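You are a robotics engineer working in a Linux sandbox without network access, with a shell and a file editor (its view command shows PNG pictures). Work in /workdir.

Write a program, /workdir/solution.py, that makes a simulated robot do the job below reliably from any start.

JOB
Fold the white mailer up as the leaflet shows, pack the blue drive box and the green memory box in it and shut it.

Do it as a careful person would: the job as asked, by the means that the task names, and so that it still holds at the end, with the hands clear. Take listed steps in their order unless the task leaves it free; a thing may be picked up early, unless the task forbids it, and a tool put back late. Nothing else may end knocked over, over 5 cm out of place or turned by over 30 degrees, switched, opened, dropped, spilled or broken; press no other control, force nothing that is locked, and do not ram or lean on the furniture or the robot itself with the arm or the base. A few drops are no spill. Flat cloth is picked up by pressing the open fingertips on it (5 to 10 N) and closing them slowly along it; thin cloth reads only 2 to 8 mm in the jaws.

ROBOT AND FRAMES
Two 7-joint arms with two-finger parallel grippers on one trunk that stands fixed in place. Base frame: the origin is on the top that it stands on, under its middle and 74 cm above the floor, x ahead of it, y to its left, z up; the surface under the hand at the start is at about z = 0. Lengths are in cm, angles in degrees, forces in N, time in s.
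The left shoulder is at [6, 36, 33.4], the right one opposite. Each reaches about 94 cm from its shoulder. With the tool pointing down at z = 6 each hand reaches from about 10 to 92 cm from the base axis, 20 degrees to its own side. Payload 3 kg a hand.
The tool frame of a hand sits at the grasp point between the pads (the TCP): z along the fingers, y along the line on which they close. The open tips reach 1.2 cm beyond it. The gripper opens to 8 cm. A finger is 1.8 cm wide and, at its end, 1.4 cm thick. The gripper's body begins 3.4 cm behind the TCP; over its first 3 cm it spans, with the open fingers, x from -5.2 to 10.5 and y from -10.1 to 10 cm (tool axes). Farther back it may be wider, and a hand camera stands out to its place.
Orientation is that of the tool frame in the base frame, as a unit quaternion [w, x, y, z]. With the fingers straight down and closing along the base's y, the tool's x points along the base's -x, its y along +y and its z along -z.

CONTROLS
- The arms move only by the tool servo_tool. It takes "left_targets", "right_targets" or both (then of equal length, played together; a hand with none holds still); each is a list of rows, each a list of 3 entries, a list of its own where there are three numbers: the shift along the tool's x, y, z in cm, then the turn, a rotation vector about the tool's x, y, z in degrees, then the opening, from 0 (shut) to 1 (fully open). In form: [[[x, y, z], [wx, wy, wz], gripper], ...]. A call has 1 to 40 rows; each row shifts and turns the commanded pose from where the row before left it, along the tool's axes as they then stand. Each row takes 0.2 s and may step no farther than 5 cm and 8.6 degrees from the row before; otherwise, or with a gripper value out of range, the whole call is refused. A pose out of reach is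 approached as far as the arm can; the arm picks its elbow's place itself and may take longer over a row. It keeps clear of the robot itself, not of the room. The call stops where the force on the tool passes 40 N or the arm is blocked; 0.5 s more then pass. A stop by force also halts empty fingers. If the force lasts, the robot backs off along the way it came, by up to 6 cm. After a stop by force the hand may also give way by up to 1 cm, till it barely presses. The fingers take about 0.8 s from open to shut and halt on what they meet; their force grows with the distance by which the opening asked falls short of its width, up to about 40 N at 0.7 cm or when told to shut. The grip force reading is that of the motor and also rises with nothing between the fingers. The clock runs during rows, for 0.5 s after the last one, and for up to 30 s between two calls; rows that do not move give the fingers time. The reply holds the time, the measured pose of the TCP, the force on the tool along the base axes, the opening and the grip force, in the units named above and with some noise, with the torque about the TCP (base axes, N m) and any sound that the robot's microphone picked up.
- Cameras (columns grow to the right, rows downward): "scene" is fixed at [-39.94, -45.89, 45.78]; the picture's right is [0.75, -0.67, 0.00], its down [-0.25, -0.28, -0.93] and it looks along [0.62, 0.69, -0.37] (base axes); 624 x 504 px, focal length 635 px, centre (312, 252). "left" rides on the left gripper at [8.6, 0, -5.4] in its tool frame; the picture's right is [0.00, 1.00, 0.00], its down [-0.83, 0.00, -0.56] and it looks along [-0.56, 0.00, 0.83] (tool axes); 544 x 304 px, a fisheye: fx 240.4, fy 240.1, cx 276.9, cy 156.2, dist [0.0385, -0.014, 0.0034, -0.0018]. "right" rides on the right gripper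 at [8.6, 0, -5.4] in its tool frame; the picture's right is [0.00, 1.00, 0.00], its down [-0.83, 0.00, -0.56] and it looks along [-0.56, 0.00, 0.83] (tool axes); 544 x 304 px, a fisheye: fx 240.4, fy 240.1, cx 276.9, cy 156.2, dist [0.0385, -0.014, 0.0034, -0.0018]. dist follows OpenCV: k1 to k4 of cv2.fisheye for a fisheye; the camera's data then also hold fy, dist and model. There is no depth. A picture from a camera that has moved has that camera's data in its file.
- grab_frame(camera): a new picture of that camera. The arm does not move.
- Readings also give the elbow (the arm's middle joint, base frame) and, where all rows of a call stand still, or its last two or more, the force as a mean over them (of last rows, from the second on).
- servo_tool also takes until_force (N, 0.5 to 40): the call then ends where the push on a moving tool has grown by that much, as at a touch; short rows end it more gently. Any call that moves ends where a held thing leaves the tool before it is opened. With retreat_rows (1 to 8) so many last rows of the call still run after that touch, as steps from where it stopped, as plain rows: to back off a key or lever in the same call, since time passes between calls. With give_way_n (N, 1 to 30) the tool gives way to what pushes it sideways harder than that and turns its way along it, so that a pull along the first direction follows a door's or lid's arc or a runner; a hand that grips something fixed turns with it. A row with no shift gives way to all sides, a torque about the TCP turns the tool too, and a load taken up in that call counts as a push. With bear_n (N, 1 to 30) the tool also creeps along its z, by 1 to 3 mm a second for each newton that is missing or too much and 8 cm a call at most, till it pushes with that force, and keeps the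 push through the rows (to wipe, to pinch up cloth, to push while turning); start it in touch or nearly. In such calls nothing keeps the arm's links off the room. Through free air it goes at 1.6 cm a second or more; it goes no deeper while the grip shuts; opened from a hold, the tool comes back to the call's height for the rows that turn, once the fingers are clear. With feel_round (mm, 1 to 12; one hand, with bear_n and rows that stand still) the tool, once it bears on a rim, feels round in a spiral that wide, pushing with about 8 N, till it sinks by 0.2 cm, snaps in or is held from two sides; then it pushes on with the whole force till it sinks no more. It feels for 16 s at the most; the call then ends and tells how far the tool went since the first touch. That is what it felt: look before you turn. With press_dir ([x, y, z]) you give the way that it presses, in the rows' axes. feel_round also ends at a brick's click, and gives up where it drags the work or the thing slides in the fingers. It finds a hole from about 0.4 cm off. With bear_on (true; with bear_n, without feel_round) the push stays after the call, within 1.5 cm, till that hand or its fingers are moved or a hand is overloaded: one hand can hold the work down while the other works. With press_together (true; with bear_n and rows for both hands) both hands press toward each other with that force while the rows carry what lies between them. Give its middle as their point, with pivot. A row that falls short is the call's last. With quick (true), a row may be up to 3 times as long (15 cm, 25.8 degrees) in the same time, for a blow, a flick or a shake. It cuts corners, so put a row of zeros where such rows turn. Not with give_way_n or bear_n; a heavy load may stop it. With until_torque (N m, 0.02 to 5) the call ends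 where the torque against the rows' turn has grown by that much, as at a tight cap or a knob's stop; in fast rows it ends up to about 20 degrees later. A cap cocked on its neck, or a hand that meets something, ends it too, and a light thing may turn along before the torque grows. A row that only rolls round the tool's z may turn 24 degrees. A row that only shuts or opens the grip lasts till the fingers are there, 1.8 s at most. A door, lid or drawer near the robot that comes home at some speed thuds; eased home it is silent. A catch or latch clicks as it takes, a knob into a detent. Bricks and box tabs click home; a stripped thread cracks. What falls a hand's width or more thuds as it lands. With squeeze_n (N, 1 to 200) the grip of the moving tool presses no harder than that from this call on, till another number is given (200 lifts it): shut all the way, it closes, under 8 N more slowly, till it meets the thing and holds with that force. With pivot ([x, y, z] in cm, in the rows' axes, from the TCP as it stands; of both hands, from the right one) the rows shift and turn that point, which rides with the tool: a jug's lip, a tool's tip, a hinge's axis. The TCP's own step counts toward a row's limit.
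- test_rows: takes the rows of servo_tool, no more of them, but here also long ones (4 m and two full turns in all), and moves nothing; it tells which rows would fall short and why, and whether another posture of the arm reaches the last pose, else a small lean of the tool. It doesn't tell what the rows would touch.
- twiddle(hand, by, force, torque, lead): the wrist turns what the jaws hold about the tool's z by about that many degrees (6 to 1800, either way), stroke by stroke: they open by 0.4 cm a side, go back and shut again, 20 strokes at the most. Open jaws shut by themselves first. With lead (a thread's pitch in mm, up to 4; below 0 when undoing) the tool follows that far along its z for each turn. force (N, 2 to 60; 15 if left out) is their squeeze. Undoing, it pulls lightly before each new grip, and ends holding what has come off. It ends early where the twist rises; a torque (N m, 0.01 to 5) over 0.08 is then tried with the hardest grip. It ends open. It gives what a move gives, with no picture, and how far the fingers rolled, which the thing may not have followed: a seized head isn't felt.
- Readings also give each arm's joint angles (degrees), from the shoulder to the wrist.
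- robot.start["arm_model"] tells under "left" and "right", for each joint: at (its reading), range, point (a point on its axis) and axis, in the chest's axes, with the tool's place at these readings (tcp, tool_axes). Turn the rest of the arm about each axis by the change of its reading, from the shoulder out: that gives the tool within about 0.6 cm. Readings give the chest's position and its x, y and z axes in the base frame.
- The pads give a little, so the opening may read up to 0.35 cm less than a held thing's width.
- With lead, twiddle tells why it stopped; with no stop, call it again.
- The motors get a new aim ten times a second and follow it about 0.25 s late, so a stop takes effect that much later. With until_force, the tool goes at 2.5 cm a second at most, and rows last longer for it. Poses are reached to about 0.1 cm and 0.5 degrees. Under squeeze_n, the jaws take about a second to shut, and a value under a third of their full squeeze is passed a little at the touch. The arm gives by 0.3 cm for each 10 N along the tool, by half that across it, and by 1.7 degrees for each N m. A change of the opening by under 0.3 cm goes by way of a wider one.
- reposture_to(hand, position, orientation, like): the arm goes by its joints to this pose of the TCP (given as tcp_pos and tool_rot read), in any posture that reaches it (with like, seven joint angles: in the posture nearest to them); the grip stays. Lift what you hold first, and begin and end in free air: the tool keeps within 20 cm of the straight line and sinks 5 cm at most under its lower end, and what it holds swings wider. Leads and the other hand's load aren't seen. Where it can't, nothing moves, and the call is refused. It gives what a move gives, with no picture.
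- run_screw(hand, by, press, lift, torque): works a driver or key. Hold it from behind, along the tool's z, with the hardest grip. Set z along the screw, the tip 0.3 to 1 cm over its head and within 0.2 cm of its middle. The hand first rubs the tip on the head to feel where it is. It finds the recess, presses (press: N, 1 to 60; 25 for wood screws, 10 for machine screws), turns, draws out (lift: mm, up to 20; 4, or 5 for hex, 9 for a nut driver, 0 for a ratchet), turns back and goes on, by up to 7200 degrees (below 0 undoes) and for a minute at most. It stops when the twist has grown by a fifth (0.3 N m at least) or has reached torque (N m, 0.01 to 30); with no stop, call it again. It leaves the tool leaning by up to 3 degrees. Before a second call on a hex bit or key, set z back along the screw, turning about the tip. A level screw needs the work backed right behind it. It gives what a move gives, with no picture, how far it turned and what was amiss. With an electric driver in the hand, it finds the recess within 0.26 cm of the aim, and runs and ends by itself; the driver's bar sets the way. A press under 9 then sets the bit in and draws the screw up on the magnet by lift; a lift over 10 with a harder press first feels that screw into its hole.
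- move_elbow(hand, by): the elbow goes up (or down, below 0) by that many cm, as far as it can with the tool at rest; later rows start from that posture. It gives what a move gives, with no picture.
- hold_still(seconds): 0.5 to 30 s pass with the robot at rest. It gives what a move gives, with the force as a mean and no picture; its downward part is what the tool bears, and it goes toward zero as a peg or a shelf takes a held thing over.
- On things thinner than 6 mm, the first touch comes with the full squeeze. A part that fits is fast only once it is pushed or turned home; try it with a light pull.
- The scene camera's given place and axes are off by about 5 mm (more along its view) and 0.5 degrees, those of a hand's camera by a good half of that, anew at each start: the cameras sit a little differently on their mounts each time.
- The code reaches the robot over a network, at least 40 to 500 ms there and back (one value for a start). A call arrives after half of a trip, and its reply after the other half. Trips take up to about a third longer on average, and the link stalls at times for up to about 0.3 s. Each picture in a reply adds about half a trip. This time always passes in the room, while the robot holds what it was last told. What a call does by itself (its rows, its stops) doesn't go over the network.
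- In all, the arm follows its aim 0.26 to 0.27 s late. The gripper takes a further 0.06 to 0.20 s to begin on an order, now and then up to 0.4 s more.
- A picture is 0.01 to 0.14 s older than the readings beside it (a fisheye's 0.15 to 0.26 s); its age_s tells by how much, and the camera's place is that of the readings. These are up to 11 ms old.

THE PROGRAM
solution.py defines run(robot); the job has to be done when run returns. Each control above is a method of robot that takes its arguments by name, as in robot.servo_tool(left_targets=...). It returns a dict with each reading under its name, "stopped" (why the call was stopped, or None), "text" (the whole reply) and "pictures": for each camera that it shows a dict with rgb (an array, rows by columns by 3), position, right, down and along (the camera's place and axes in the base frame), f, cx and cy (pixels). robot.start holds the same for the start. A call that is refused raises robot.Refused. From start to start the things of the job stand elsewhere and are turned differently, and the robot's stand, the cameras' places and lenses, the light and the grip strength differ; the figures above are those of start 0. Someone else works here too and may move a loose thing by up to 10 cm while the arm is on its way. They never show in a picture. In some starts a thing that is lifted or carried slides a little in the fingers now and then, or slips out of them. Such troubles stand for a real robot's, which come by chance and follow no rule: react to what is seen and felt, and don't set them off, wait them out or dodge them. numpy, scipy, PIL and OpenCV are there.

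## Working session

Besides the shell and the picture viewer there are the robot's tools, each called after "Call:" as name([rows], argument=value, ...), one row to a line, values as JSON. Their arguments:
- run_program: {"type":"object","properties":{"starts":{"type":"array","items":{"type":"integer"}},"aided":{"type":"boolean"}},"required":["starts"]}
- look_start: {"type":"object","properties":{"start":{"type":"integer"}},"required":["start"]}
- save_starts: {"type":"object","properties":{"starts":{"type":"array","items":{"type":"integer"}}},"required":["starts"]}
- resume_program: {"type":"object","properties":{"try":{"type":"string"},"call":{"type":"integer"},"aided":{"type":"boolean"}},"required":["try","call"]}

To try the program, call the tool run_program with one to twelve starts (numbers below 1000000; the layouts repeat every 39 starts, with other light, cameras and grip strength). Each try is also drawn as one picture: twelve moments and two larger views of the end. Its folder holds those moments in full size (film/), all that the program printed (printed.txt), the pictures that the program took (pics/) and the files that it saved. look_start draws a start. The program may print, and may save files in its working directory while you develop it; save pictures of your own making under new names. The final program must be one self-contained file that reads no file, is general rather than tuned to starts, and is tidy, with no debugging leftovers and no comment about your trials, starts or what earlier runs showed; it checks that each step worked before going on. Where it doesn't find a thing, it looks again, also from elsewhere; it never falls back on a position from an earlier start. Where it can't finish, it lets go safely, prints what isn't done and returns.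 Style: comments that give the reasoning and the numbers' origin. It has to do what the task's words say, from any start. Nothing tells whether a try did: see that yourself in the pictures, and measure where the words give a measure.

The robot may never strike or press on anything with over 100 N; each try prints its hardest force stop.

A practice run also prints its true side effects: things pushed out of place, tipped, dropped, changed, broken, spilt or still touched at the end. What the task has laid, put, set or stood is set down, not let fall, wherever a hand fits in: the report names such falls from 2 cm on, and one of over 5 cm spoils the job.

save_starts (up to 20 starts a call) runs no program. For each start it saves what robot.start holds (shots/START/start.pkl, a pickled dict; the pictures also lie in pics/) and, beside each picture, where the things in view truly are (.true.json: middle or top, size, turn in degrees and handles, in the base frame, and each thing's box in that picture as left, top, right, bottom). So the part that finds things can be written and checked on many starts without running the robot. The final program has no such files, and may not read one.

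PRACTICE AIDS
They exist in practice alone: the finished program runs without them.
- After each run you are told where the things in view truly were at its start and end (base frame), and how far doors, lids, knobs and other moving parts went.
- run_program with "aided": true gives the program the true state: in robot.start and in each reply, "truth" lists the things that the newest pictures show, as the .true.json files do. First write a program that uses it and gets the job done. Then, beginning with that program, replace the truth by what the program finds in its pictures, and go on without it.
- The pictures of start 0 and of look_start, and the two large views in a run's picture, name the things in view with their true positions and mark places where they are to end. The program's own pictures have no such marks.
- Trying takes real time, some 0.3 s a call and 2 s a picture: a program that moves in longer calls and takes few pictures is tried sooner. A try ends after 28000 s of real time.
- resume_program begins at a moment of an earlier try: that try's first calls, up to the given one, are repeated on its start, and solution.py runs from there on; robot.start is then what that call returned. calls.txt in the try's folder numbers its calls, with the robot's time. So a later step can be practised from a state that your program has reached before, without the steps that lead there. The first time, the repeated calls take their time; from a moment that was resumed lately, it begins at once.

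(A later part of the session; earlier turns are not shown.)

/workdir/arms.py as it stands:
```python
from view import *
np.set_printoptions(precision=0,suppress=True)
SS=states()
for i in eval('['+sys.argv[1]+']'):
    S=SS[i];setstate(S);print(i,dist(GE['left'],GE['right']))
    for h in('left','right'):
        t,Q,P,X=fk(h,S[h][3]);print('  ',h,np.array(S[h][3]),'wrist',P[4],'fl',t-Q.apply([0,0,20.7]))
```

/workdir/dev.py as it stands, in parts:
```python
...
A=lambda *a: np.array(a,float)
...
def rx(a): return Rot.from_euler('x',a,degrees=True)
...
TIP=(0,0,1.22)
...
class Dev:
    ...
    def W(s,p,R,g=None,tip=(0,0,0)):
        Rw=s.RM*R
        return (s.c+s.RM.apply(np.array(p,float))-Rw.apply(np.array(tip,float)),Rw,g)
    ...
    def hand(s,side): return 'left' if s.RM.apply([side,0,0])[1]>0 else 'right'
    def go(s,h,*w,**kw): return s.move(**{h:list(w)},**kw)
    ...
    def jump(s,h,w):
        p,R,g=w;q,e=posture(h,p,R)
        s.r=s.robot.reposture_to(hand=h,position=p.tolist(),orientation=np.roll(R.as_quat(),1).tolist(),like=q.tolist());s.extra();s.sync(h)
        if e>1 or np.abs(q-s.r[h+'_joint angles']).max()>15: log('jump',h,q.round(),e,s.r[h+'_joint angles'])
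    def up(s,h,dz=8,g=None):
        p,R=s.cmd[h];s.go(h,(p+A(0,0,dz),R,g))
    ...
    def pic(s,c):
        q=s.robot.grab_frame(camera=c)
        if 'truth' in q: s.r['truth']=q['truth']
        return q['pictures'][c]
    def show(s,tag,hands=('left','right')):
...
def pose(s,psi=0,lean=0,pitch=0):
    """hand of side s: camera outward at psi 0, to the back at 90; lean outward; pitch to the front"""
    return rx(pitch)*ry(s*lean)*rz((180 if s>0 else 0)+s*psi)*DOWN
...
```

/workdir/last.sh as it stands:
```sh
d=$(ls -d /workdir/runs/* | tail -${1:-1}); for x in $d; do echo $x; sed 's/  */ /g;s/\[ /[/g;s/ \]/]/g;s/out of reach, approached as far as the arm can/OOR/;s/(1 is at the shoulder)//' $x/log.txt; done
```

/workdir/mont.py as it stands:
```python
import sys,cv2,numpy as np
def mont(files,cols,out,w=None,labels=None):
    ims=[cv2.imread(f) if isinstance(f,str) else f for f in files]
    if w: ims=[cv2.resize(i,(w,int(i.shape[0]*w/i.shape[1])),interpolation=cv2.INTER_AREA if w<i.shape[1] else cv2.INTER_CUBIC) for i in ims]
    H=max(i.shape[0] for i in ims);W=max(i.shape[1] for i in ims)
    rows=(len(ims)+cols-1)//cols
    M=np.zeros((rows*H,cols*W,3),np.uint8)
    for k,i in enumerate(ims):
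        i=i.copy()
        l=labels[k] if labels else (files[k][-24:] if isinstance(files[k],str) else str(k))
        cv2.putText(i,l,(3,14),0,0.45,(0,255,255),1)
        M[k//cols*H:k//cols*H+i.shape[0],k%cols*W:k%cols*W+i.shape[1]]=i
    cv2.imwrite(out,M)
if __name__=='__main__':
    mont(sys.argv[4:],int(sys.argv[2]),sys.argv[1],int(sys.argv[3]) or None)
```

```bash
cd /workdir; sh last.sh; python arms.py -1
```

```text
/workdir/runs/030_start10
0 off l:[9.6 -7.1 9.3] F[0.1 0.1 0.2] w2.98 |M[0.1 0. 0.2] 0 0 F=70 rfe=96
5 hold r:[-6.3 6. 1.6] F[-2.9 3.8 24.] w7.98 |M[0.1 0. 0.2] 0 0 F=70
7 down l:[22.8 -0.2 1.3] F[2. -0.1 5.1] w0.0 |M[0.1 0. 0.2] 0 0 F=70
8 push l:[22.4 -0.2 1.3] F[13.8 -3.6 8.4] w0.0 |M[0.1 0. 0.2] 0 0 F=70
9 lift l:[19.5 -0.1 5.7] F[4.2 -1.3 3.7] w0.0 |M[0. 0. 0.2] 0 0 rfe=96 ri=53 rt=8
10 17,5.5 l:[18.4 -0.1 6.7] F[3.1 -0.9 0.8] w0.0 |M[0. 0. 0.2] 0 0 rfe=96 ri=57 ro=4 rt=12
11 15,6.5 l:[16.4 -0. 7.6] F[1.9 -1.3 1.1] w0.0 |M[0. 0. 0.2] 0 0 rfe=96 ri=72 ro=10 rt=12
12 13,7.5 l:[14.3 -0.1 8.7] F[0.5 0.2 0.8] w0.0 |M[0. 0. 0.2] 0 0 rfe=96 ri=78 ro=23 rt=12
13 11,8.2 l:[12.4 -0.1 9.3] F[0.9 -0.4 0.6] w0.0 |M[0. 0. 0.2] 0 0 rfe=96 ri=82 ro=35 rt=12
 >> left hand OOR: row 2 (row 2: the arm would meet the other arm; short by 0.6 cm and 0.0 degrees)
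14 FAIL l:[12.2 -0.1 9.4] F[0.8 -0.4 1.] w0.0 r:[-6.3 6. 1.6] F[-2.6 2.5 23.4] w7.98 |M[0. 0. 0.2] 0 0 rfe=96 ri=82 ro=37 rt=11
-1 (3.01, 'l_body', 'r_link3')
   left [  40.    3.    3.  159.   -1.   20. -136.] wrist [27. 16. 30.] fl [34.  9. 30.]
   right [  85.   22.  -20.  152.  109.   12. -129.] wrist [20. -7. 23.] fl [ 27. -12.  22.]
```

```bash
cd /workdir; cat > solution.py <<'E'
import sys; sys.path.insert(0,'/workdir')
from dev import *
def run(robot):
    d=Dev(robot);W=d.W;w=d.hand(1);h=d.hand(-1)
    C=pose(1,-90).inv().apply([-1.34,0,-1.22]);R=pose(1,-90,-2,1.5)
    d.go(w,W([23,0,7],R,0,C));d.up(h,6)
    Rh=pose(-1,0,8)
    d.go(h,W([-6,6,10],pose(-1),.6,TIP));d.jump(h,W([-6.5,-6.5,9],Rh,.6,TIP));d.go(h,W([-6.5,-6.5,9],Rh,.6,TIP),W([-6.5,-6.5,3.5],Rh,.6,TIP))
    Rh=pose(-1,0,8,20);G=W(A(-6.5,-5.4,.15)+rx(20).apply([0,0,3.3]),Rh,.6,TIP);d.go(h,G);d.go(h,(*G[:2],0));d.show('grip',h)
    d.go(w,W([22,0,2],R,0,C),W([19,0,3],R,0,C),W([17,0,5.5],R,0,C),W([13,0,7.5],R,0,C),step=1)
    for x,z in((11,7.6),(9,7.6),(8,7.3),(7,6.8),(6.5,6.2)):
        d.go(w,W([x,0,z],R,0,C),step=.7);d.show(f'{x},{z}',w)
    d.pic(w);d.pic(h);d.pic('scene');d.show('end')
E
```

```text
(no output)
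```

Call:
resume_program(try="030_start10", call=51, aided=true)

```text
start 10: the program ran to its end; ended at 118 s after 16 calls; force stops 0; side effects: mailer front is still touched; picture: runs/031_start10/film.png
truly, at the start (base frame, cm): white mailer middle [21.1, -2.2, 0.2], turned 90.0 degrees; blue drive box middle [30.6, -29.8, 0.8], turned -65.0 degrees; white mailer inside top [20.7, -2.2, 0.3], turned 90.0 degrees; green memory box middle [29.6, 29.7, 0.8], turned 146.0 degrees
truly, at the end (base frame, cm): white mailer middle [32.6, -2.0, 0.2], turned 89.0 degrees; blue drive box middle [30.6, -29.8, 0.8], turned -65.0 degrees; white mailer inside top [32.2, -2.0, 0.3], turned 89.0 degrees; green memory box middle [29.6, 29.7, 0.8], turned 146.0 degrees; white mailer left front ear middle [38.8, -12.9, 2.8], turned to -0.0 degrees (shut 90.0, open 0.0); white mailer right front ear middle [36.9, 6.2, 3.6], turned to 95.9 degrees (shut 90.0, open 0.0); white mailer front wall middle [39.1, -2.1, 2.9], turned to 69.5 degrees (shut 90.0, open 0.0); white mailer right outer wall middle [32.8, 9.8, 0.2], turned to 0.2 degrees (shut 90.0, open 0.0); white mailer left outer wall middle [32.4, -13.8, 0.2], turned to 0.6 degrees (shut 90.0, open 0.0); white mailer right wall top middle [32.9, 13.1, 0.2], turned to -0.8 degrees (shut 90.0, open 0.0); white mailer right back ear middle [24.6, 9.0, 0.2], turned to 0.3 degrees (shut 90.0, open 0.0); white mailer left wall top middle [32.4, -17.0, 0.2], turned to -0.0 degrees (shut 90.0, open 0.0); white mailer right inner wall middle [32.9, 16.0, 1.6], turned to 30.2 degrees (shut 90.0, open 0.0); white mailer back wall middle [24.3, -1.8, 0.2], turned to 0.0 degrees (shut 90.0, open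 0.0); white mailer left inner wall middle [32.3, -20.3, 0.3], turned to -0.0 degrees (shut 90.0, open 0.0); white mailer left back ear middle [24.2, -12.7, 0.2], turned to 1.1 degrees (shut 90.0, open 0.0)
truly, parts that move: white mailer right front ear turns from 90 (shut) to 0 (open) degrees: 172 at the start, 95.9 to 172 on the way, 95.9 at the end; white mailer front wall turns from 90 (shut) to 0 (open) degrees: 71.6 at the start, 69.5 to 71.6 on the way, 69.5 at the end; white mailer left back ear turns from 90 (shut) to 0 (open) degrees: 1.2 at the start, 1.1 to 1.2 on the way, 1.1 at the end; white mailer back wall turns from 90 (shut) to 0 (open) degrees: -0 at the start, -0.1 to -0 on the way, 0 at the end; white mailer left lid wing turns from 90 (shut) to 0 (open) degrees: 0.9 at the start, 0.9 to 0.9 on the way, 0.9 at the end; white mailer left outer wall turns from 90 (shut) to 0 (open) degrees: 0.7 at the start, 0.6 to 0.7 on the way, 0.6 at the end; white mailer lid turns from 90 (shut) to 0 (open) degrees: 0.1 at the start, 0 to 0.1 on the way, 0.1 at the end; white mailer right outer wall turns from 90 (shut) to 0 (open) degrees: 0.1 at the start, -0.1 to 0.2 on the way, 0.2 at the end
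```

```bash
cd /workdir; sh last.sh; python arms.py -1
```

```text
/workdir/runs/031_start10
6 grip r:[-6.6 -6.9 4.4] F[-0.6 0.4 0.6] w0.26 |M[-0. 0.1 0.2] 0 0 F=70 rfe=96 ri=23
8 11,7.6 l:[12.6 0. 9.] F[0.1 0.1 0.] w0.03 |M[-0. 0.1 0.2] 0 0 F=70 rfe=96 ri=30
9 9,7.6 l:[10.2 -0. 8.8] F[-0.5 0.9 -0.3] w0.03 |M[-0. 0.1 0.2] 0 0 F=70 rfe=96 ri=30
10 8,7.3 l:[9.3 -0.1 8.6] F[-1. 0.1 0.4] w0.03 |M[-0. 0.1 0.2] 0 0 F=70 rfe=96 ri=30
11 7,6.8 l:[8.2 0. 8.] F[-0.1 0.2 0.] w0.03 |M[-0. 0.1 0.2] 0 0 F=70 rfe=96 ri=30
12 6.5,6.2 l:[7.9 0. 7.6] F[0.4 0.8 -0.3] w0.03 |M[-0. 0.1 0.2] 0 0 F=70 rfe=96 ri=30
12 end l:[7.9 0. 7.6] F[0.4 0.8 -0.3] w0.03 r:[-6.6 -6.9 4.4] F[0.4 -0.5 -0.2] w0.26 |M[-0. 0.1 0.2] 0 0 F=70 rfe=96 ri=30
-1 (2.5, 'l_body', 'r_body')
   left [  42.   10.    6.  154.   -4.   19. -130.] wrist [28. 12. 29.] fl [33.  5. 28.]
   right [  1.  25.  31. 141.  10.  31. -66.] wrist [ 39. -15.  26.] fl [ 47. -12.  24.]
```

```bash
cd /workdir; ls
```

```text
__pycache__
arms.py
cam.py
dev.py
last.sh
lay.py
model.py
mont.py
pics
plan.py
runs
shots
solution.py
start0
view.py
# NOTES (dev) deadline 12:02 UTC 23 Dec
## Geometry, mailer frame M (x right, y toward lid; yaw = truth yaw), cm, card 0.3 thick, hinges at z=.15
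base 17.6x10.8; front hinge y=-5.4 to -11.22 (notch r1); back hinge 5.4; lid hinge 11.3; tuck hinge 21.75 to 26.95 (x+-7.15); lid x+-7.7, wings to 12.55 (y15.8..19.1 at tip)
ears hinge x=8.5 to 13.35; outer hinge 8.83, top 14.73, inner 15.4 to 20.9 (+tabs 21.15); slots x=8.08,|y|1.7..3.9
leaflet: 2 front/back up, 3 ears in, 4 sides up, 5 roll over, 6 wings+tuck in, 7 shut
Families: A yaw~-90 (lid away, centre x4-14,|y|8-19, leaflet centre x45-58, 42x19x26.5 leaning back); B yaw~+90 (lid to post, table edge x~41, leaflet behind). Flat blank may lie UNDER post (r5 at origin)/arm bases.
blue 10.5x4.5x1.6, green 8.8x4.6x1.6
## Hand (tool axes): finger x+-.89 (1.07 at z-3), outer y 1.34 (z>-.5) 1.63(-1) 2.03(-1.5) 2.4(-2.5); body from z-3.4: x+-1.8 y+-10.1; black box x to -5.2 z<-4.4; camera x 9.7(z-5)..10.9(-7); wrist r4.4
joint 7 centred when camera points outward (left: +y, right: -y), +-164
## Behaviour
commanded pose persists across calls; any stop relaxes BOTH hands (cmd lies on row line). stiffness 33N/cm along, ~25-30 N/cm sideways seen. servo_tool gives no pictures. truth lists parts seen in newest pic of each camera, with current values.
friction lift of edge works (push 5-7N on edge, move on arc). crease set = .655*max-7.7deg, no creep; ear force ~1N at 4cm
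```

```bash
cd /workdir; cat dev.py; cat solution.py
```

```text
import numpy as np, time, pickle
from scipy.spatial.transform import Rotation as Rot
np.set_printoptions(precision=2,suppress=True,linewidth=200)
A=lambda *a: np.array(a,float)
def quat(q): return Rot.from_quat([q[1],q[2],q[3],q[0]])
DOWN=quat([0,0,1,0])
def rz(a): return Rot.from_euler('z',a,degrees=True)
def rx(a): return Rot.from_euler('x',a,degrees=True)
def ry(a): return Rot.from_euler('y',a,degrees=True)
SH={'back wall':'B','front wall':'F','left back ear':'lbe','left front ear':'lfe','right back ear':'rbe','right front ear':'rfe','left inner wall':'li','right inner wall':'ri','left outer wall':'lo','right outer wall':'ro','left wall top':'lt','right wall top':'rt','lid':'lid','tuck flap':'tuck','left lid wing':'lw','right lid wing':'rw'}
LOG=open('log.txt','w')
def log(*a): print(*a,file=LOG,flush=True)
ST=open('states.pkl','wb')
TIP=(0,0,1.22)
from model import fk,AM
from scipy.optimize import least_squares
def posture(h,p,R):
    sg=1 if h=='left' else -1;lim=np.array(AM[h]['range']);lim[4]=[-150,10];lim[2]=[-70,70];fl=p-R.apply([0,0,20.7])
    def res(q):
        t,Q,P,X=fk(h,q)
        return np.r_[(t-p)*5,(Q*R.inv()).as_rotvec(degrees=True)*2,q[2]/40,max(0,q[3]-155)/8,q[4]/120,(8.8-sg*(P[4]-fl)[1])/6,max(0,abs(q[6]+45)-120)/15,min(0,q[5]+10)/10]
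    q=A(np.degrees(np.arctan2(36-sg*fl[1],fl[0]-6))-15,18,10,150,-50,15,-45)
    q[6]=min(np.arange(-200,115,10),key=lambda a:(fk(h,np.r_[q[:6],a])[1]*R.inv()).magnitude())
    r=least_squares(res,np.clip(q,lim[:,0]+1,lim[:,1]-1),bounds=lim.T,max_nfev=40,ftol=1e-3)
    return r.x,np.abs(r.fun[:6]).max()
class Dev:
    def __init__(s,robot):
        s.robot=robot;s.r=robot.start
        if 'left_tcp_pos' not in s.r: s.r=robot.hold_still(seconds=0.5)
        s.cmd={};s.g={}
        for h in('left','right'):
            s.sync(h);s.g[h]=min(1,max(0,s.r[h+'_grip_width']/8))
        s.setM()
    def truth(s): return {t['name']:t for t in s.r.get('truth',[])}
    def setM(s):
        m=s.truth().get('white mailer')
        if m: s.c=A(m['centre'][0],m['centre'][1],0);s.RM=rz(m['yaw']);s.yaw=m['yaw']
    def meas(s,h): return np.array(s.r[h+'_tcp_pos']),quat(s.r[h+'_tool_rot'])
    def sync(s,h): s.cmd[h]=s.meas(h)
    def W(s,p,R,g=None,tip=(0,0,0)):
        Rw=s.RM*R
        return (s.c+s.RM.apply(np.array(p,float))-Rw.apply(np.array(tip,float)),Rw,g)
    def move(s,left=None,right=None,step=4,turn=8,**kw):
        w={h:(v if isinstance(v,list) else [v]) for h,v in(('left',left),('right',right)) if v is not None}
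        rows={h:[] for h in w};poses={h:[] for h in w};cur={h:(*s.cmd[h],s.g[h]) for h in w}
        for k in range(max(map(len,w.values()))):
            t={h:w[h][min(k,len(w[h])-1)] for h in w}
            n=int(max(max(1,np.ceil(np.linalg.norm(t[h][0]-cur[h][0])/step),np.ceil(np.degrees((cur[h][1].inv()*t[h][1]).magnitude())/turn)) for h in w))
            for h in w:
                p,R,g=cur[h];g=g if t[h][2] is None else t[h][2]
                d=(R.inv()*t[h][1]).as_rotvec(degrees=True)/n;dp=(t[h][0]-p)/n
                for i in range(n):
                    rows[h].append([R.inv().apply(dp).tolist(),d.tolist(),float(g)]);R=R*Rot.from_rotvec(d,degrees=True);p=p+dp;poses[h].append((p,R))
                cur[h]=(p,R,g)
        N=len(next(iter(rows.values())))
        for a in range(0,N,40):
            s.r=s.robot.servo_tool(**{h+'_targets':rows[h][a:a+40] for h in w},**kw)
            b=min(N,a+40)-1
            for h in w: s.cmd[h]=poses[h][b];s.g[h]=rows[h][b][2]
            s.extra()
            if 'out of reach' in s.r['text'] and max(np.linalg.norm(s.meas(h)[0]-s.cmd[h][0]) for h in w)>1.5: s.show('FAIL');raise SystemError('reach')
            if s.r['stopped']:
                for h in w: s.sync(h)
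                return False
        for h in w:
            if np.linalg.norm(s.r[h+'_contact_force'])<2.2 or 'bear_n' in kw: s.cmd[h]=(s.meas(h)[0]-(np.array(s.r[h+'_contact_force'])/30 if 'bear_n' in kw else 0),s.cmd[h][1])
        return True
    def extra(s):
        pickle.dump({k:v for k,v in s.r.items() if k!='pictures'},ST);ST.flush();s.n=getattr(s,'n',0)+1
        for l in s.r['text'].split('\n'):
            if not l.startswith(('time','left_','right_','chest','left joints allow','right joints allow','stops so far')): print('   >>',l,file=LOG,flush=True)
    def hand(s,side): return 'left' if s.RM.apply([side,0,0])[1]>0 else 'right'
    def go(s,h,*w,**kw): return s.move(**{h:list(w)},**kw)
    def hold(s,h,p,R,g=1,n=25):
        p=A(*p);s.jump(h,s.W(p+[0,0,10],R,g,TIP));s.go(h,s.W(p+[0,0,10],R,g,TIP),s.W(p+[0,0,1],R,g,TIP));s.go(h,s.W(p-[0,0,.45],R,g,TIP),step=.2);s.go(h,*[(*s.cmd[h],g)]*3,bear_n=n,bear_on=True)
    def jump(s,h,w):
        p,R,g=w;q,e=posture(h,p,R)
        s.r=s.robot.reposture_to(hand=h,position=p.tolist(),orientation=np.roll(R.as_quat(),1).tolist(),like=q.tolist());s.extra();s.sync(h)
        if e>1 or np.abs(q-s.r[h+'_joint angles']).max()>15: log('jump',h,q.round(),e,s.r[h+'_joint angles'])
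    def up(s,h,dz=8,g=None):
        p,R=s.cmd[h];s.go(h,(p+A(0,0,dz),R,g))
    def still(s,t=0.5): s.r=s.robot.hold_still(seconds=t);s.extra()
    def pic(s,c):
        q=s.robot.grab_frame(camera=c)
        if 'truth' in q: s.r['truth']=q['truth']
        return q['pictures'][c]
    def show(s,tag,hands=('left','right')):
        o=f'{s.n-1} {tag}'
        for h in([hands] if isinstance(hands,str) else hands):
            p,R=s.meas(h);I=s.RM.inv()
            o+=f' {h[0]}:{I.apply(p-s.c).round(1)} F{I.apply(s.r[h+"_contact_force"]).round(1)} w{s.r[h+"_grip_width"]}'
        T=s.truth();m=T.get('white mailer')
        if m: o+=f' |M{s.RM.inv().apply(np.array(m["centre"])-s.c).round(1)} {m["yaw"]-s.yaw:.0f} {m["tilt"]}'
        o+=' '+' '.join(f'{SH[n[13:]]}={t["now"]:.0f}' for n,t in sorted(T.items()) if 'now' in t and abs(t['now'])>1.6)
        print(o,file=LOG,flush=True)

def pose(s,psi=0,lean=0,pitch=0):
    """hand of side s: camera outward at psi 0, to the back at 90; lean outward; pitch to the front"""
    return rx(pitch)*ry(s*lean)*rz((180 if s>0 else 0)+s*psi)*DOWN
cs=lambda a:np.cos(np.radians(a));sn=lambda a:np.sin(np.radians(a))
import sys; sys.path.insert(0,'/workdir')
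from dev import *
def run(robot):
    d=Dev(robot);W=d.W;w=d.hand(1);h=d.hand(-1)
    C=pose(1,-90).inv().apply([-1.34,0,-1.22]);R=pose(1,-90,-2,1.5)
    d.go(w,W([23,0,7],R,0,C));d.up(h,6)
    Rh=pose(-1,0,8)
    d.go(h,W([-6,6,10],pose(-1),.6,TIP));d.jump(h,W([-6.5,-6.5,9],Rh,.6,TIP));d.go(h,W([-6.5,-6.5,9],Rh,.6,TIP),W([-6.5,-6.5,3.5],Rh,.6,TIP))
    Rh=pose(-1,0,8,20);G=W(A(-6.5,-5.4,.15)+rx(20).apply([0,0,3.3]),Rh,.6,TIP);d.go(h,G);d.go(h,(*G[:2],0));d.show('grip',h)
    d.go(w,W([22,0,2],R,0,C),W([19,0,3],R,0,C),W([17,0,5.5],R,0,C),W([13,0,7.5],R,0,C),step=1)
    for x,z in((11,7.6),(9,7.6),(8,7.3),(7,6.8),(6.5,6.2)):
        d.go(w,W([x,0,z],R,0,C),step=.7);d.show(f'{x},{z}',w)
    d.pic(w);d.pic(h);d.pic('scene');d.show('end')
```

```bash
cd /workdir; cat model.py; cat view.py; cat last.sh; cat cam.py
```

```text
"""My own kinematic model for viewing logged states and checking clearances."""
import os; os.environ.setdefault('MUJOCO_GL','disable')
import numpy as np, mujoco, pickle
from scipy.spatial.transform import Rotation as Rot
def mir(P): return [(-x,y) for x,y in P]
def fl(P): return [(x,-y) for x,y in P]
def rect(a,b,c,d): return [(a,c),(b,c),(b,d),(a,d)]
EAR=[(8.5,5.65),(13.35,5.65),(13.35,9.35),(10.9,10.85),(8.5,10.95)]
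WING=[(7.7,11.45),(9,11.8),(10.3,12.7),(12.55,15.8),(12.55,19.1),(7.7,20.8)]
PAN={'base':(None,None,None,rect(-8.83,8.83,-5.4,5.4)),
 'F':('base',(0,-5.4),(-1,0,0),rect(-8.5,8.5,-11.22,-5.4)),
 'B':('base',(0,5.4),(1,0,0),rect(-8.5,8.5,5.4,11.3)),
 'lid':('B',(0,11.3),(1,0,0),rect(-7.7,7.7,11.3,21.75)),
 'tuck':('lid',(0,21.75),(1,0,0),[(-7.15,21.75),(7.15,21.75),(7.15,25.3),(5.5,26.95),(-5.5,26.95),(-7.15,25.3)])}
for s,k in((1,'r'),(-1,'l')):
    m=(lambda P:P) if s>0 else mir;ax=(0,-s,0)
    PAN[k+'fe']=('F',(8.5*s,0),ax,m(fl(EAR)));PAN[k+'be']=('B',(8.5*s,0),ax,m(EAR));PAN[k+'w']=('lid',(7.7*s,0),ax,m(WING))
    PAN[k+'o']=('base',(8.83*s,0),ax,m(rect(8.83,14.73,-5.45,5.45)));PAN[k+'t']=(k+'o',(14.73*s,0),ax,m(rect(14.73,15.4,-5.05,5.05)))
    PAN[k+'i']=(k+'t',(15.4*s,0),ax,m([(15.4,-5.05),(21,-4.75),(21,4.75),(15.4,5.05)]))
def panels(ang,c=(0,0,0),R=Rot.identity()):
    T={}
    for n,(par,pv,ax,P) in PAN.items():
        if par is None: T[n]=(np.array(c,float),R);continue
        p,Q=T[par];r=Rot.from_rotvec(np.array(ax)*ang.get(n,0),degrees=True);pv=np.array([*pv,.15])
        T[n]=(p+Q.apply(pv-r.apply(pv)),Q*r)
    return T
AM=pickle.load(open('/workdir/shots/0/start.pkl','rb'))['arm_model']
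def fk(h,q):
    m=AM[h];R=np.eye(3);t=np.array([0,0,33.4]);P=[];X=[]
    for i in range(7):
        p=np.array(m['point'][i]);a=np.array(m['axis'][i]);P.append(R@p+t);X.append(R@a)
        r=Rot.from_rotvec(a*(q[i]-m['at'][i]),degrees=True).as_matrix();t=t+R@(p-r@p);R=R@r
    return R@np.array(m['tcp'])+t,Rot.from_matrix(R@np.array(m['tool_axes']).T),np.array(P),np.array(X)
def ik(h,p,R,q,it=30):
    q=np.array(q,float);lim=np.array(AM[h]['range'])
    for _ in range(it):
        t,Q,P,X=fk(h,q);e=np.r_[(p-t)/20,(R*Q.inv()).as_rotvec()]
        if np.abs(e).max()<1e-3: break
        J=np.vstack([np.cross(X,t-P).T/20,X.T]);w=np.ones(7)
        for k in range(3):
            dq=w*(J.T@np.linalg.solve((J*w)@J.T+1e-3*np.eye(6),e));dq=np.degrees(dq)*min(1,.4/np.abs(dq).max())
            bad=(q+dq<lim[:,0])|(q+dq>lim[:,1])
            if not bad.any(): break
            w[bad]=1e-4
        q=np.clip(q+dq,lim[:,0],lim[:,1])
    return q,np.abs(e).max()
_rg=np.random.default_rng(0)
def _mesh(n,V): return f'<mesh name="{n}" vertex="{" ".join(f"{x+_rg.uniform(-.008,.008):.4f}" for v in V for x in v)}"/>'
def build():
    A=[];B=[]
    for i,(n,v) in enumerate(PAN.items()):
        A.append(_mesh(n,[(x,y,z) for x,y in v[3] for z in(0,.3)]))
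        col={'e':'1 .7 .4','w':'.6 1 .6','o':'.7 .8 1','i':'.5 .6 1','t':'.3 .3 1','k':'1 1 .5'}.get(n[-1],'1 1 1') if n!='base' else '.8 .8 .8'
        B.append(f'<body name="{n}" mocap="true"><geom name="{n}" type="mesh" mesh="{n}" rgba="{col} 1"/></body>')
    A.append(_mesh('body',[(sx*x,sy*y,z) for sx in(-1,1) for sy in(-1,1) for x,y,z in((1.7,9.3,-3.4),(1.95,10.1,-4.8),(2.6,10.3,-10),(3.2,4,-10))]))
    A.append(_mesh('diag',[(sx*x,y,z) for sx in(-1,1) for x,y,z in((.9,.4,-.5),(.9,1.34,-.5),(1.05,2.4,-2.1),(1.05,1.1,-2.1),(1.07,2.42,-3.6),(1.07,1.1,-3.6))]))
    for h in 'lr':
        B.append(f'''<body name="{h}H" mocap="true"><geom name="{h}_body" type="mesh" mesh="body" rgba=".9 .75 .75 1"/>
        <geom name="{h}_black" type="box" size="1.6 1.6 1.6" pos="-3.6 0 -6" rgba=".2 .2 .2 1"/>
        <geom name="{h}_cam" type="box" size="1.35 1.5 1.3" pos="9.1 0 -6.4" euler="0 -34 0" rgba=".2 .2 .2 1"/>
        <geom name="{h}_stalk" type="capsule" size=".6" fromto="9 0 -6.5 3 0 -9.5" rgba=".2 .2 .2 1"/>
        <geom name="{h}_wrist" type="cylinder" size="4.6" fromto="0 0 -10 0 0 -28.5" rgba=".9 .9 .9 .6"/></body>''')
        for k in '01':
            B.append(f'<body name="{h}F{k}" mocap="true"><geom name="{h}_tip{k}" type="box" size=".89 .67 .9" pos="0 .67 .3" rgba=".7 .1 .1 1"/><geom name="{h}_fin{k}" type="mesh" mesh="diag" rgba=".6 .6 .6 1"/></body>')
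        for k,(r,l) in enumerate(((6.5,32.7),(5.5,39.3),(5,8.8),(7,8),(6.5,33.4))):
            B.append(f'<body name="{h}L{k}" mocap="true"><geom name="{h}_link{k}" type="capsule" size="{r}" fromto="0 0 0 0 0 {l}" rgba=".9 .9 .9 .25"/></body>')
    B.append('<geom name="post0" type="cylinder" size="5.2 4" pos="0 0 4.5" rgba=".3 .3 .4 .6"/><geom name="post1" type="cylinder" size="2 40" pos="0 0 42" rgba=".3 .3 .4 .4"/>')
    B.append('<geom name="table" type="box" size="100 100 1" pos="0 0 -1" rgba=".3 .4 .55 1"/>')
    A.append(_mesh('leaf',[(sx*21,y,z) for sx in(-1,1) for y,z in((-9.65,0),(9.65,0),(4,26.5),(9.65,26.5))]))
    B.append('<body name="leaf" mocap="true" pos="-90 0 0"><geom name="leaf" type="mesh" mesh="leaf" rgba="1 1 .8 .3"/></body>')
    return mujoco.MjModel.from_xml_string(f'<mujoco><visual><global offwidth="1000" offheight="800" fovy="25"/><headlight ambient=".35 .35 .35" diffuse=".45 .45 .45" specular="0 0 0"/><quality shadowsize="0" offsamples="2"/></visual><asset>{"".join(A)}</asset><worldbody><light directional="true" dir=".3 .5 -1" diffuse=".3 .3 .3" castshadow="false"/>{"".join(B)}</worldbody></mujoco>')
m=build();d=mujoco.MjData(m)
def put(n,p,R):
    i=m.body(n).mocapid[0];d.mocap_pos[i]=p;d.mocap_quat[i]=np.roll(R.as_quat(),1)
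def setstate(S):
    for n,(p,R) in panels(S['ang'],S['c'],S['R']).items(): put(n,p,R)
    for h in('left','right'):
        p,R,w,q=S[h];put(h[0]+'H',p,R)
        put(h[0]+'F0',p+R.apply([0,w/2,0]),R);put(h[0]+'F1',p-R.apply([0,w/2,0]),R*Rot.from_euler('z',np.pi))
        if q is None:
            for k in range(5): put(f'{h[0]}L{k}',[0,500*(1 if h=='left' else -1),100],Rot.identity())
            continue
        _,_,P,X=fk(h,q)
        for k,(a,b) in enumerate(((P[1],P[3]),(P[3],P[4]),(P[4],P[4]+(p-R.apply([0,0,20.7])-P[4])),(P[4]-X[5]*4,P[4]+X[5]*4),(P[0]*[1,1,0],P[0]))):
            put(f'{h[0]}L{k}',a,Rot.align_vectors([b-a],[[0,0,1]])[0])
    if S.get('leaf') is not None: put('leaf',[*S['leaf'][:2],0],Rot.from_euler('z',S['leaf'][2],degrees=True))
    mujoco.mj_kinematics(m,d);mujoco.mj_camlight(m,d)
def dist(As,Bs,mx=30):
    best=(mx,'','')
    for a in As:
        for b in Bs:
            x=mujoco.mj_geomDistance(m,d,m.geom(a).id,m.geom(b).id,mx,None)
            if x<best[0]: best=(round(x,2),a,b)
    return best
GE={h:[m.geom(i).name for i in range(m.ngeom) if m.geom(i).name.startswith(h[0]+'_')] for h in('left','right')}

def cast(m,d,look,az,el,span,size,scale=1):
    """near-orthographic ray-cast view, span = width of the view"""
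    a,e=np.radians([az,el]);f=np.array([np.cos(a)*np.cos(e),np.sin(a)*np.cos(e),-np.sin(e)]);r=np.array([np.sin(a),-np.cos(a),0]);dn=np.cross(f,r)
    W,H=size;D=200*scale;u,v=np.meshgrid((np.arange(W)-W/2)/W*span,(np.arange(H)-H/2)/W*span)
    V=(f*D+u[...,None]*r+v[...,None]*dn).reshape(-1,3);V/=np.linalg.norm(V,axis=1)[:,None]
    m.geom_group[:]=(m.geom_rgba[:,3]<.99);out=None
    for g in(0,1):
        gid=np.zeros(W*H,np.int32);ds=np.zeros(W*H);N=np.zeros(W*H*3);grp=np.zeros(6,np.uint8);grp[g]=1
        mujoco.mj_multiRay(m,d,look-f*D,V.ravel(),grp,1,-1,gid,ds,N,W*H,1e4)
        N=N.reshape(-1,3);L=-f*.6-dn*.6+r*.45
        col=m.geom_rgba[gid,:3]*(.45+.55*np.clip(N@L,0,1))[:,None]
        if g==0:
            col[gid<0]=.1;out=col;d0=np.where(gid<0,1e9,ds);G=gid.reshape(H,W)
            edge=np.zeros((H,W),bool);edge[1:]|=G[1:]!=G[:-1];edge[:,1:]|=G[:,1:]!=G[:,:-1];out[edge.ravel()]*=.6
        else:
            al=(m.geom_rgba[gid,3]*((gid>=0)&(ds<d0)))[:,None];out=out*(1-al)+col*al
    return (out.reshape(H,W,3)[:,:,::-1]*255).astype(np.uint8)
def render(S,az,el,span=45,look=(0,2,5),size=(400,300),yaw=None,c=None):
    """az in the mailer frame: 90 looks from the front, 180 from the right"""
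    setstate(S);mujoco.mj_comPos(m,d);yaw=S['R'].as_euler('zyx',degrees=True)[0] if yaw is None else yaw
    return cast(m,d,np.array(S['c'] if c is None else c)+Rot.from_euler('z',yaw,degrees=True).apply(look),az+yaw,el,span,size)
"""view.py idx,idx,.. az,el;az,el [span] [rundir]"""
import sys,glob,pickle,cv2
from model import *
from mont import mont
SH={'back wall':'B','front wall':'F','left back ear':'lbe','left front ear':'lfe','right back ear':'rbe','right front ear':'rfe','left inner wall':'li','right inner wall':'ri','left outer wall':'lo','right outer wall':'ro','left wall top':'lt','right wall top':'rt','lid':'lid','tuck flap':'tuck','left lid wing':'lw','right lid wing':'rw'}
def states(run=None):
    run=run or sorted(glob.glob('/workdir/runs/*'))[-1];f=open(run+'/states.pkl','rb');out=[];ang={};M=None;leaf=None
    while True:
        try: r=pickle.load(f)
        except EOFError: return out
        T={t['name']:t for t in r.get('truth',[])};M=T.get('white mailer',M)
        if 'mailer leaflet' in T: t=T['mailer leaflet'];leaf=(*t['centre'][:2],t['yaw'])
        ang={**ang,**{SH[n[13:]]:t['now'] for n,t in T.items() if 'now' in t}}
        S=dict(ang=ang,c=np.array(M['centre'])-[0,0,.2],R=Rot.from_euler('z',M['yaw'],degrees=True),leaf=leaf,r=r)
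        for h in('left','right'): S[h]=(np.array(r[h+'_tcp_pos']),Rot.from_quat(np.roll(r[h+'_tool_rot'],-1)),r[h+'_grip_width'],r[h+'_joint angles'])
        out.append(S)
if __name__=='__main__':
    SS=states(sys.argv[4] if len(sys.argv)>4 else None);idx=eval('['+sys.argv[1]+']');V=[eval(v) for v in sys.argv[2].split(';')];span=float(sys.argv[3]) if len(sys.argv)>3 else 45
    mont([render(SS[i],*v,span,size=(360,260)) for v in V for i in idx],min(len(idx),4),'/tmp/m.png',labels=[str(i) for v in V for i in idx])
d=$(ls -d /workdir/runs/* | tail -${1:-1}); for x in $d; do echo $x; sed 's/  */ /g;s/\[ /[/g;s/ \]/]/g;s/out of reach, approached as far as the arm can/OOR/;s/(1 is at the shoulder)//' $x/log.txt; done
import numpy as np, cv2, json
def load(path):
    p=json.load(open(path.replace('.png','.json')))
    p={k:(np.array(v) if isinstance(v,list) else v) for k,v in p.items()}
    p['rgb']=cv2.imread(path)[:,:,::-1].copy();return p
def project(p,X):
    d=np.asarray(X,float)-p['position']
    x,y,z=d@p['right'],d@p['down'],d@p['along']
    if 'dist' in p:
        r=np.hypot(x,y)+1e-9;t=np.arctan2(r,z);k=p['dist']
        td=t*(1+k[0]*t**2+k[1]*t**4+k[2]*t**6+k[3]*t**8)
        td=np.where(t>1.4,9,td)
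        return np.stack([p['cx']+p['f']*td*x/r,p['cy']+p['fy']*td*y/r],-1)
    return np.stack([p['cx']+p['f']*x/z,p['cy']+p['f']*y/z],-1)
def ortho(p,c,yaw,xr,yr,s,z=0.3):
    xs=np.arange(xr[0],xr[1],1/s);ys=np.arange(yr[1],yr[0],-1/s)
    X,Y=np.meshgrid(xs,ys);a=np.radians(yaw)
    P=np.stack([c[0]+X*np.cos(a)-Y*np.sin(a),c[1]+X*np.sin(a)+Y*np.cos(a),X*0+z],-1)
    uv=project(p,P).astype(np.float32)
    return cv2.remap(p['rgb'],uv[...,0],uv[...,1],cv2.INTER_CUBIC)
```

View /workdir/start0/pics/000_scene.png

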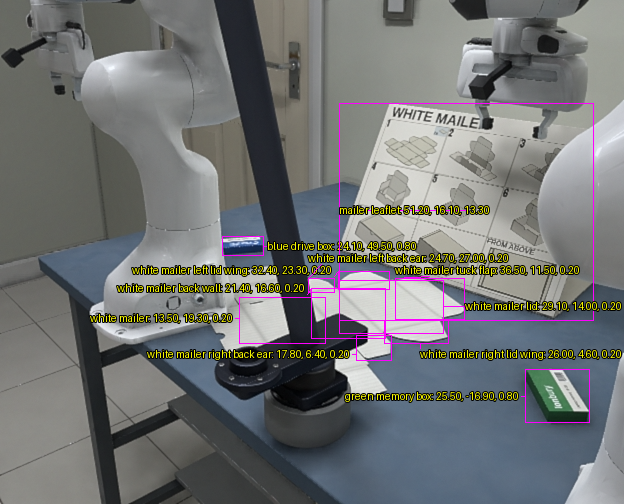

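```bash
cd /workdir; sh last.sh 2; cat mont.py; ls runs/031_start10; tail -20 runs/031_start10/calls.txt | cut -c1-150
```

```text
/workdir/runs/030_start10
0 off l:[9.6 -7.1 9.3] F[0.1 0.1 0.2] w2.98 |M[0.1 0. 0.2] 0 0 F=70 rfe=96
5 hold r:[-6.3 6. 1.6] F[-2.9 3.8 24.] w7.98 |M[0.1 0. 0.2] 0 0 F=70
7 down l:[22.8 -0.2 1.3] F[2. -0.1 5.1] w0.0 |M[0.1 0. 0.2] 0 0 F=70
8 push l:[22.4 -0.2 1.3] F[13.8 -3.6 8.4] w0.0 |M[0.1 0. 0.2] 0 0 F=70
9 lift l:[19.5 -0.1 5.7] F[4.2 -1.3 3.7] w0.0 |M[0. 0. 0.2] 0 0 rfe=96 ri=53 rt=8
10 17,5.5 l:[18.4 -0.1 6.7] F[3.1 -0.9 0.8] w0.0 |M[0. 0. 0.2] 0 0 rfe=96 ri=57 ro=4 rt=12
11 15,6.5 l:[16.4 -0. 7.6] F[1.9 -1.3 1.1] w0.0 |M[0. 0. 0.2] 0 0 rfe=96 ri=72 ro=10 rt=12
12 13,7.5 l:[14.3 -0.1 8.7] F[0.5 0.2 0.8] w0.0 |M[0. 0. 0.2] 0 0 rfe=96 ri=78 ro=23 rt=12
13 11,8.2 l:[12.4 -0.1 9.3] F[0.9 -0.4 0.6] w0.0 |M[0. 0. 0.2] 0 0 rfe=96 ri=82 ro=35 rt=12
 >> left hand OOR: row 2 (row 2: the arm would meet the other arm; short by 0.6 cm and 0.0 degrees)
14 FAIL l:[12.2 -0.1 9.4] F[0.8 -0.4 1.] w0.0 r:[-6.3 6. 1.6] F[-2.6 2.5 23.4] w7.98 |M[0. 0. 0.2] 0 0 rfe=96 ri=82 ro=37 rt=11
/workdir/runs/031_start10
6 grip r:[-6.6 -6.9 4.4] F[-0.6 0.4 0.6] w0.26 |M[-0. 0.1 0.2] 0 0 F=70 rfe=96 ri=23
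8 11,7.6 l:[12.6 0. 9.] F[0.1 0.1 0.] w0.03 |M[-0. 0.1 0.2] 0 0 F=70 rfe=96 ri=30
9 9,7.6 l:[10.2 -0. 8.8] F[-0.5 0.9 -0.3] w0.03 |M[-0. 0.1 0.2] 0 0 F=70 rfe=96 ri=30
10 8,7.3 l:[9.3 -0.1 8.6] F[-1. 0.1 0.4] w0.03 |M[-0. 0.1 0.2] 0 0 F=70 rfe=96 ri=30
11 7,6.8 l:[8.2 0. 8.] F[-0.1 0.2 0.] w0.03 |M[-0. 0.1 0.2] 0 0 F=70 rfe=96 ri=30
12 6.5,6.2 l:[7.9 0. 7.6] F[0.4 0.8 -0.3] w0.03 |M[-0. 0.1 0.2] 0 0 F=70 rfe=96 ri=30
12 end l:[7.9 0. 7.6] F[0.4 0.8 -0.3] w0.03 r:[-6.6 -6.9 4.4] F[0.4 -0.5 -0.2] w0.26 |M[-0. 0.1 0.2] 0 0 F=70 rfe=96 ri=30
import sys,cv2,numpy as np
def mont(files,cols,out,w=None,labels=None):
    ims=[cv2.imread(f) if isinstance(f,str) else f for f in files]
    if w: ims=[cv2.resize(i,(w,int(i.shape[0]*w/i.shape[1])),interpolation=cv2.INTER_AREA if w<i.shape[1] else cv2.INTER_CUBIC) for i in ims]
    H=max(i.shape[0] for i in ims);W=max(i.shape[1] for i in ims)
    rows=(len(ims)+cols-1)//cols
    M=np.zeros((rows*H,cols*W,3),np.uint8)
    for k,i in enumerate(ims):
        i=i.copy()
        l=labels[k] if labels else (files[k][-24:] if isinstance(files[k],str) else str(k))
        cv2.putText(i,l,(3,14),0,0.45,(0,255,255),1)
        M[k//cols*H:k//cols*H+i.shape[0],k%cols*W:k%cols*W+i.shape[1]]=i
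    cv2.imwrite(out,M)
if __name__=='__main__':
    mont(sys.argv[4:],int(sys.argv[2]),sys.argv[1],int(sys.argv[3]) or None)
calls.txt
film
film.png
log.txt
pics
printed.txt
solution.py
states.pkl
48 88.5 s servo_tool
49 90.5 s servo_tool
50 92.9 s servo_tool
51 97.2 s servo_tool
52 98.3 s servo_tool
53 99.3 s servo_tool
54 101.0 s servo_tool
55 104.1 s reposture_to
56 105.3 s servo_tool
57 106.6 s servo_tool
58 107.9 s servo_tool
59 112.4 s servo_tool
60 113.7 s servo_tool
61 115.1 s servo_tool
62 116.1 s servo_tool
63 117.2 s servo_tool
64 118.0 s servo_tool
65 118.1 s grab_frame
66 118.2 s grab_frame
67 118.4 s grab_frame
```

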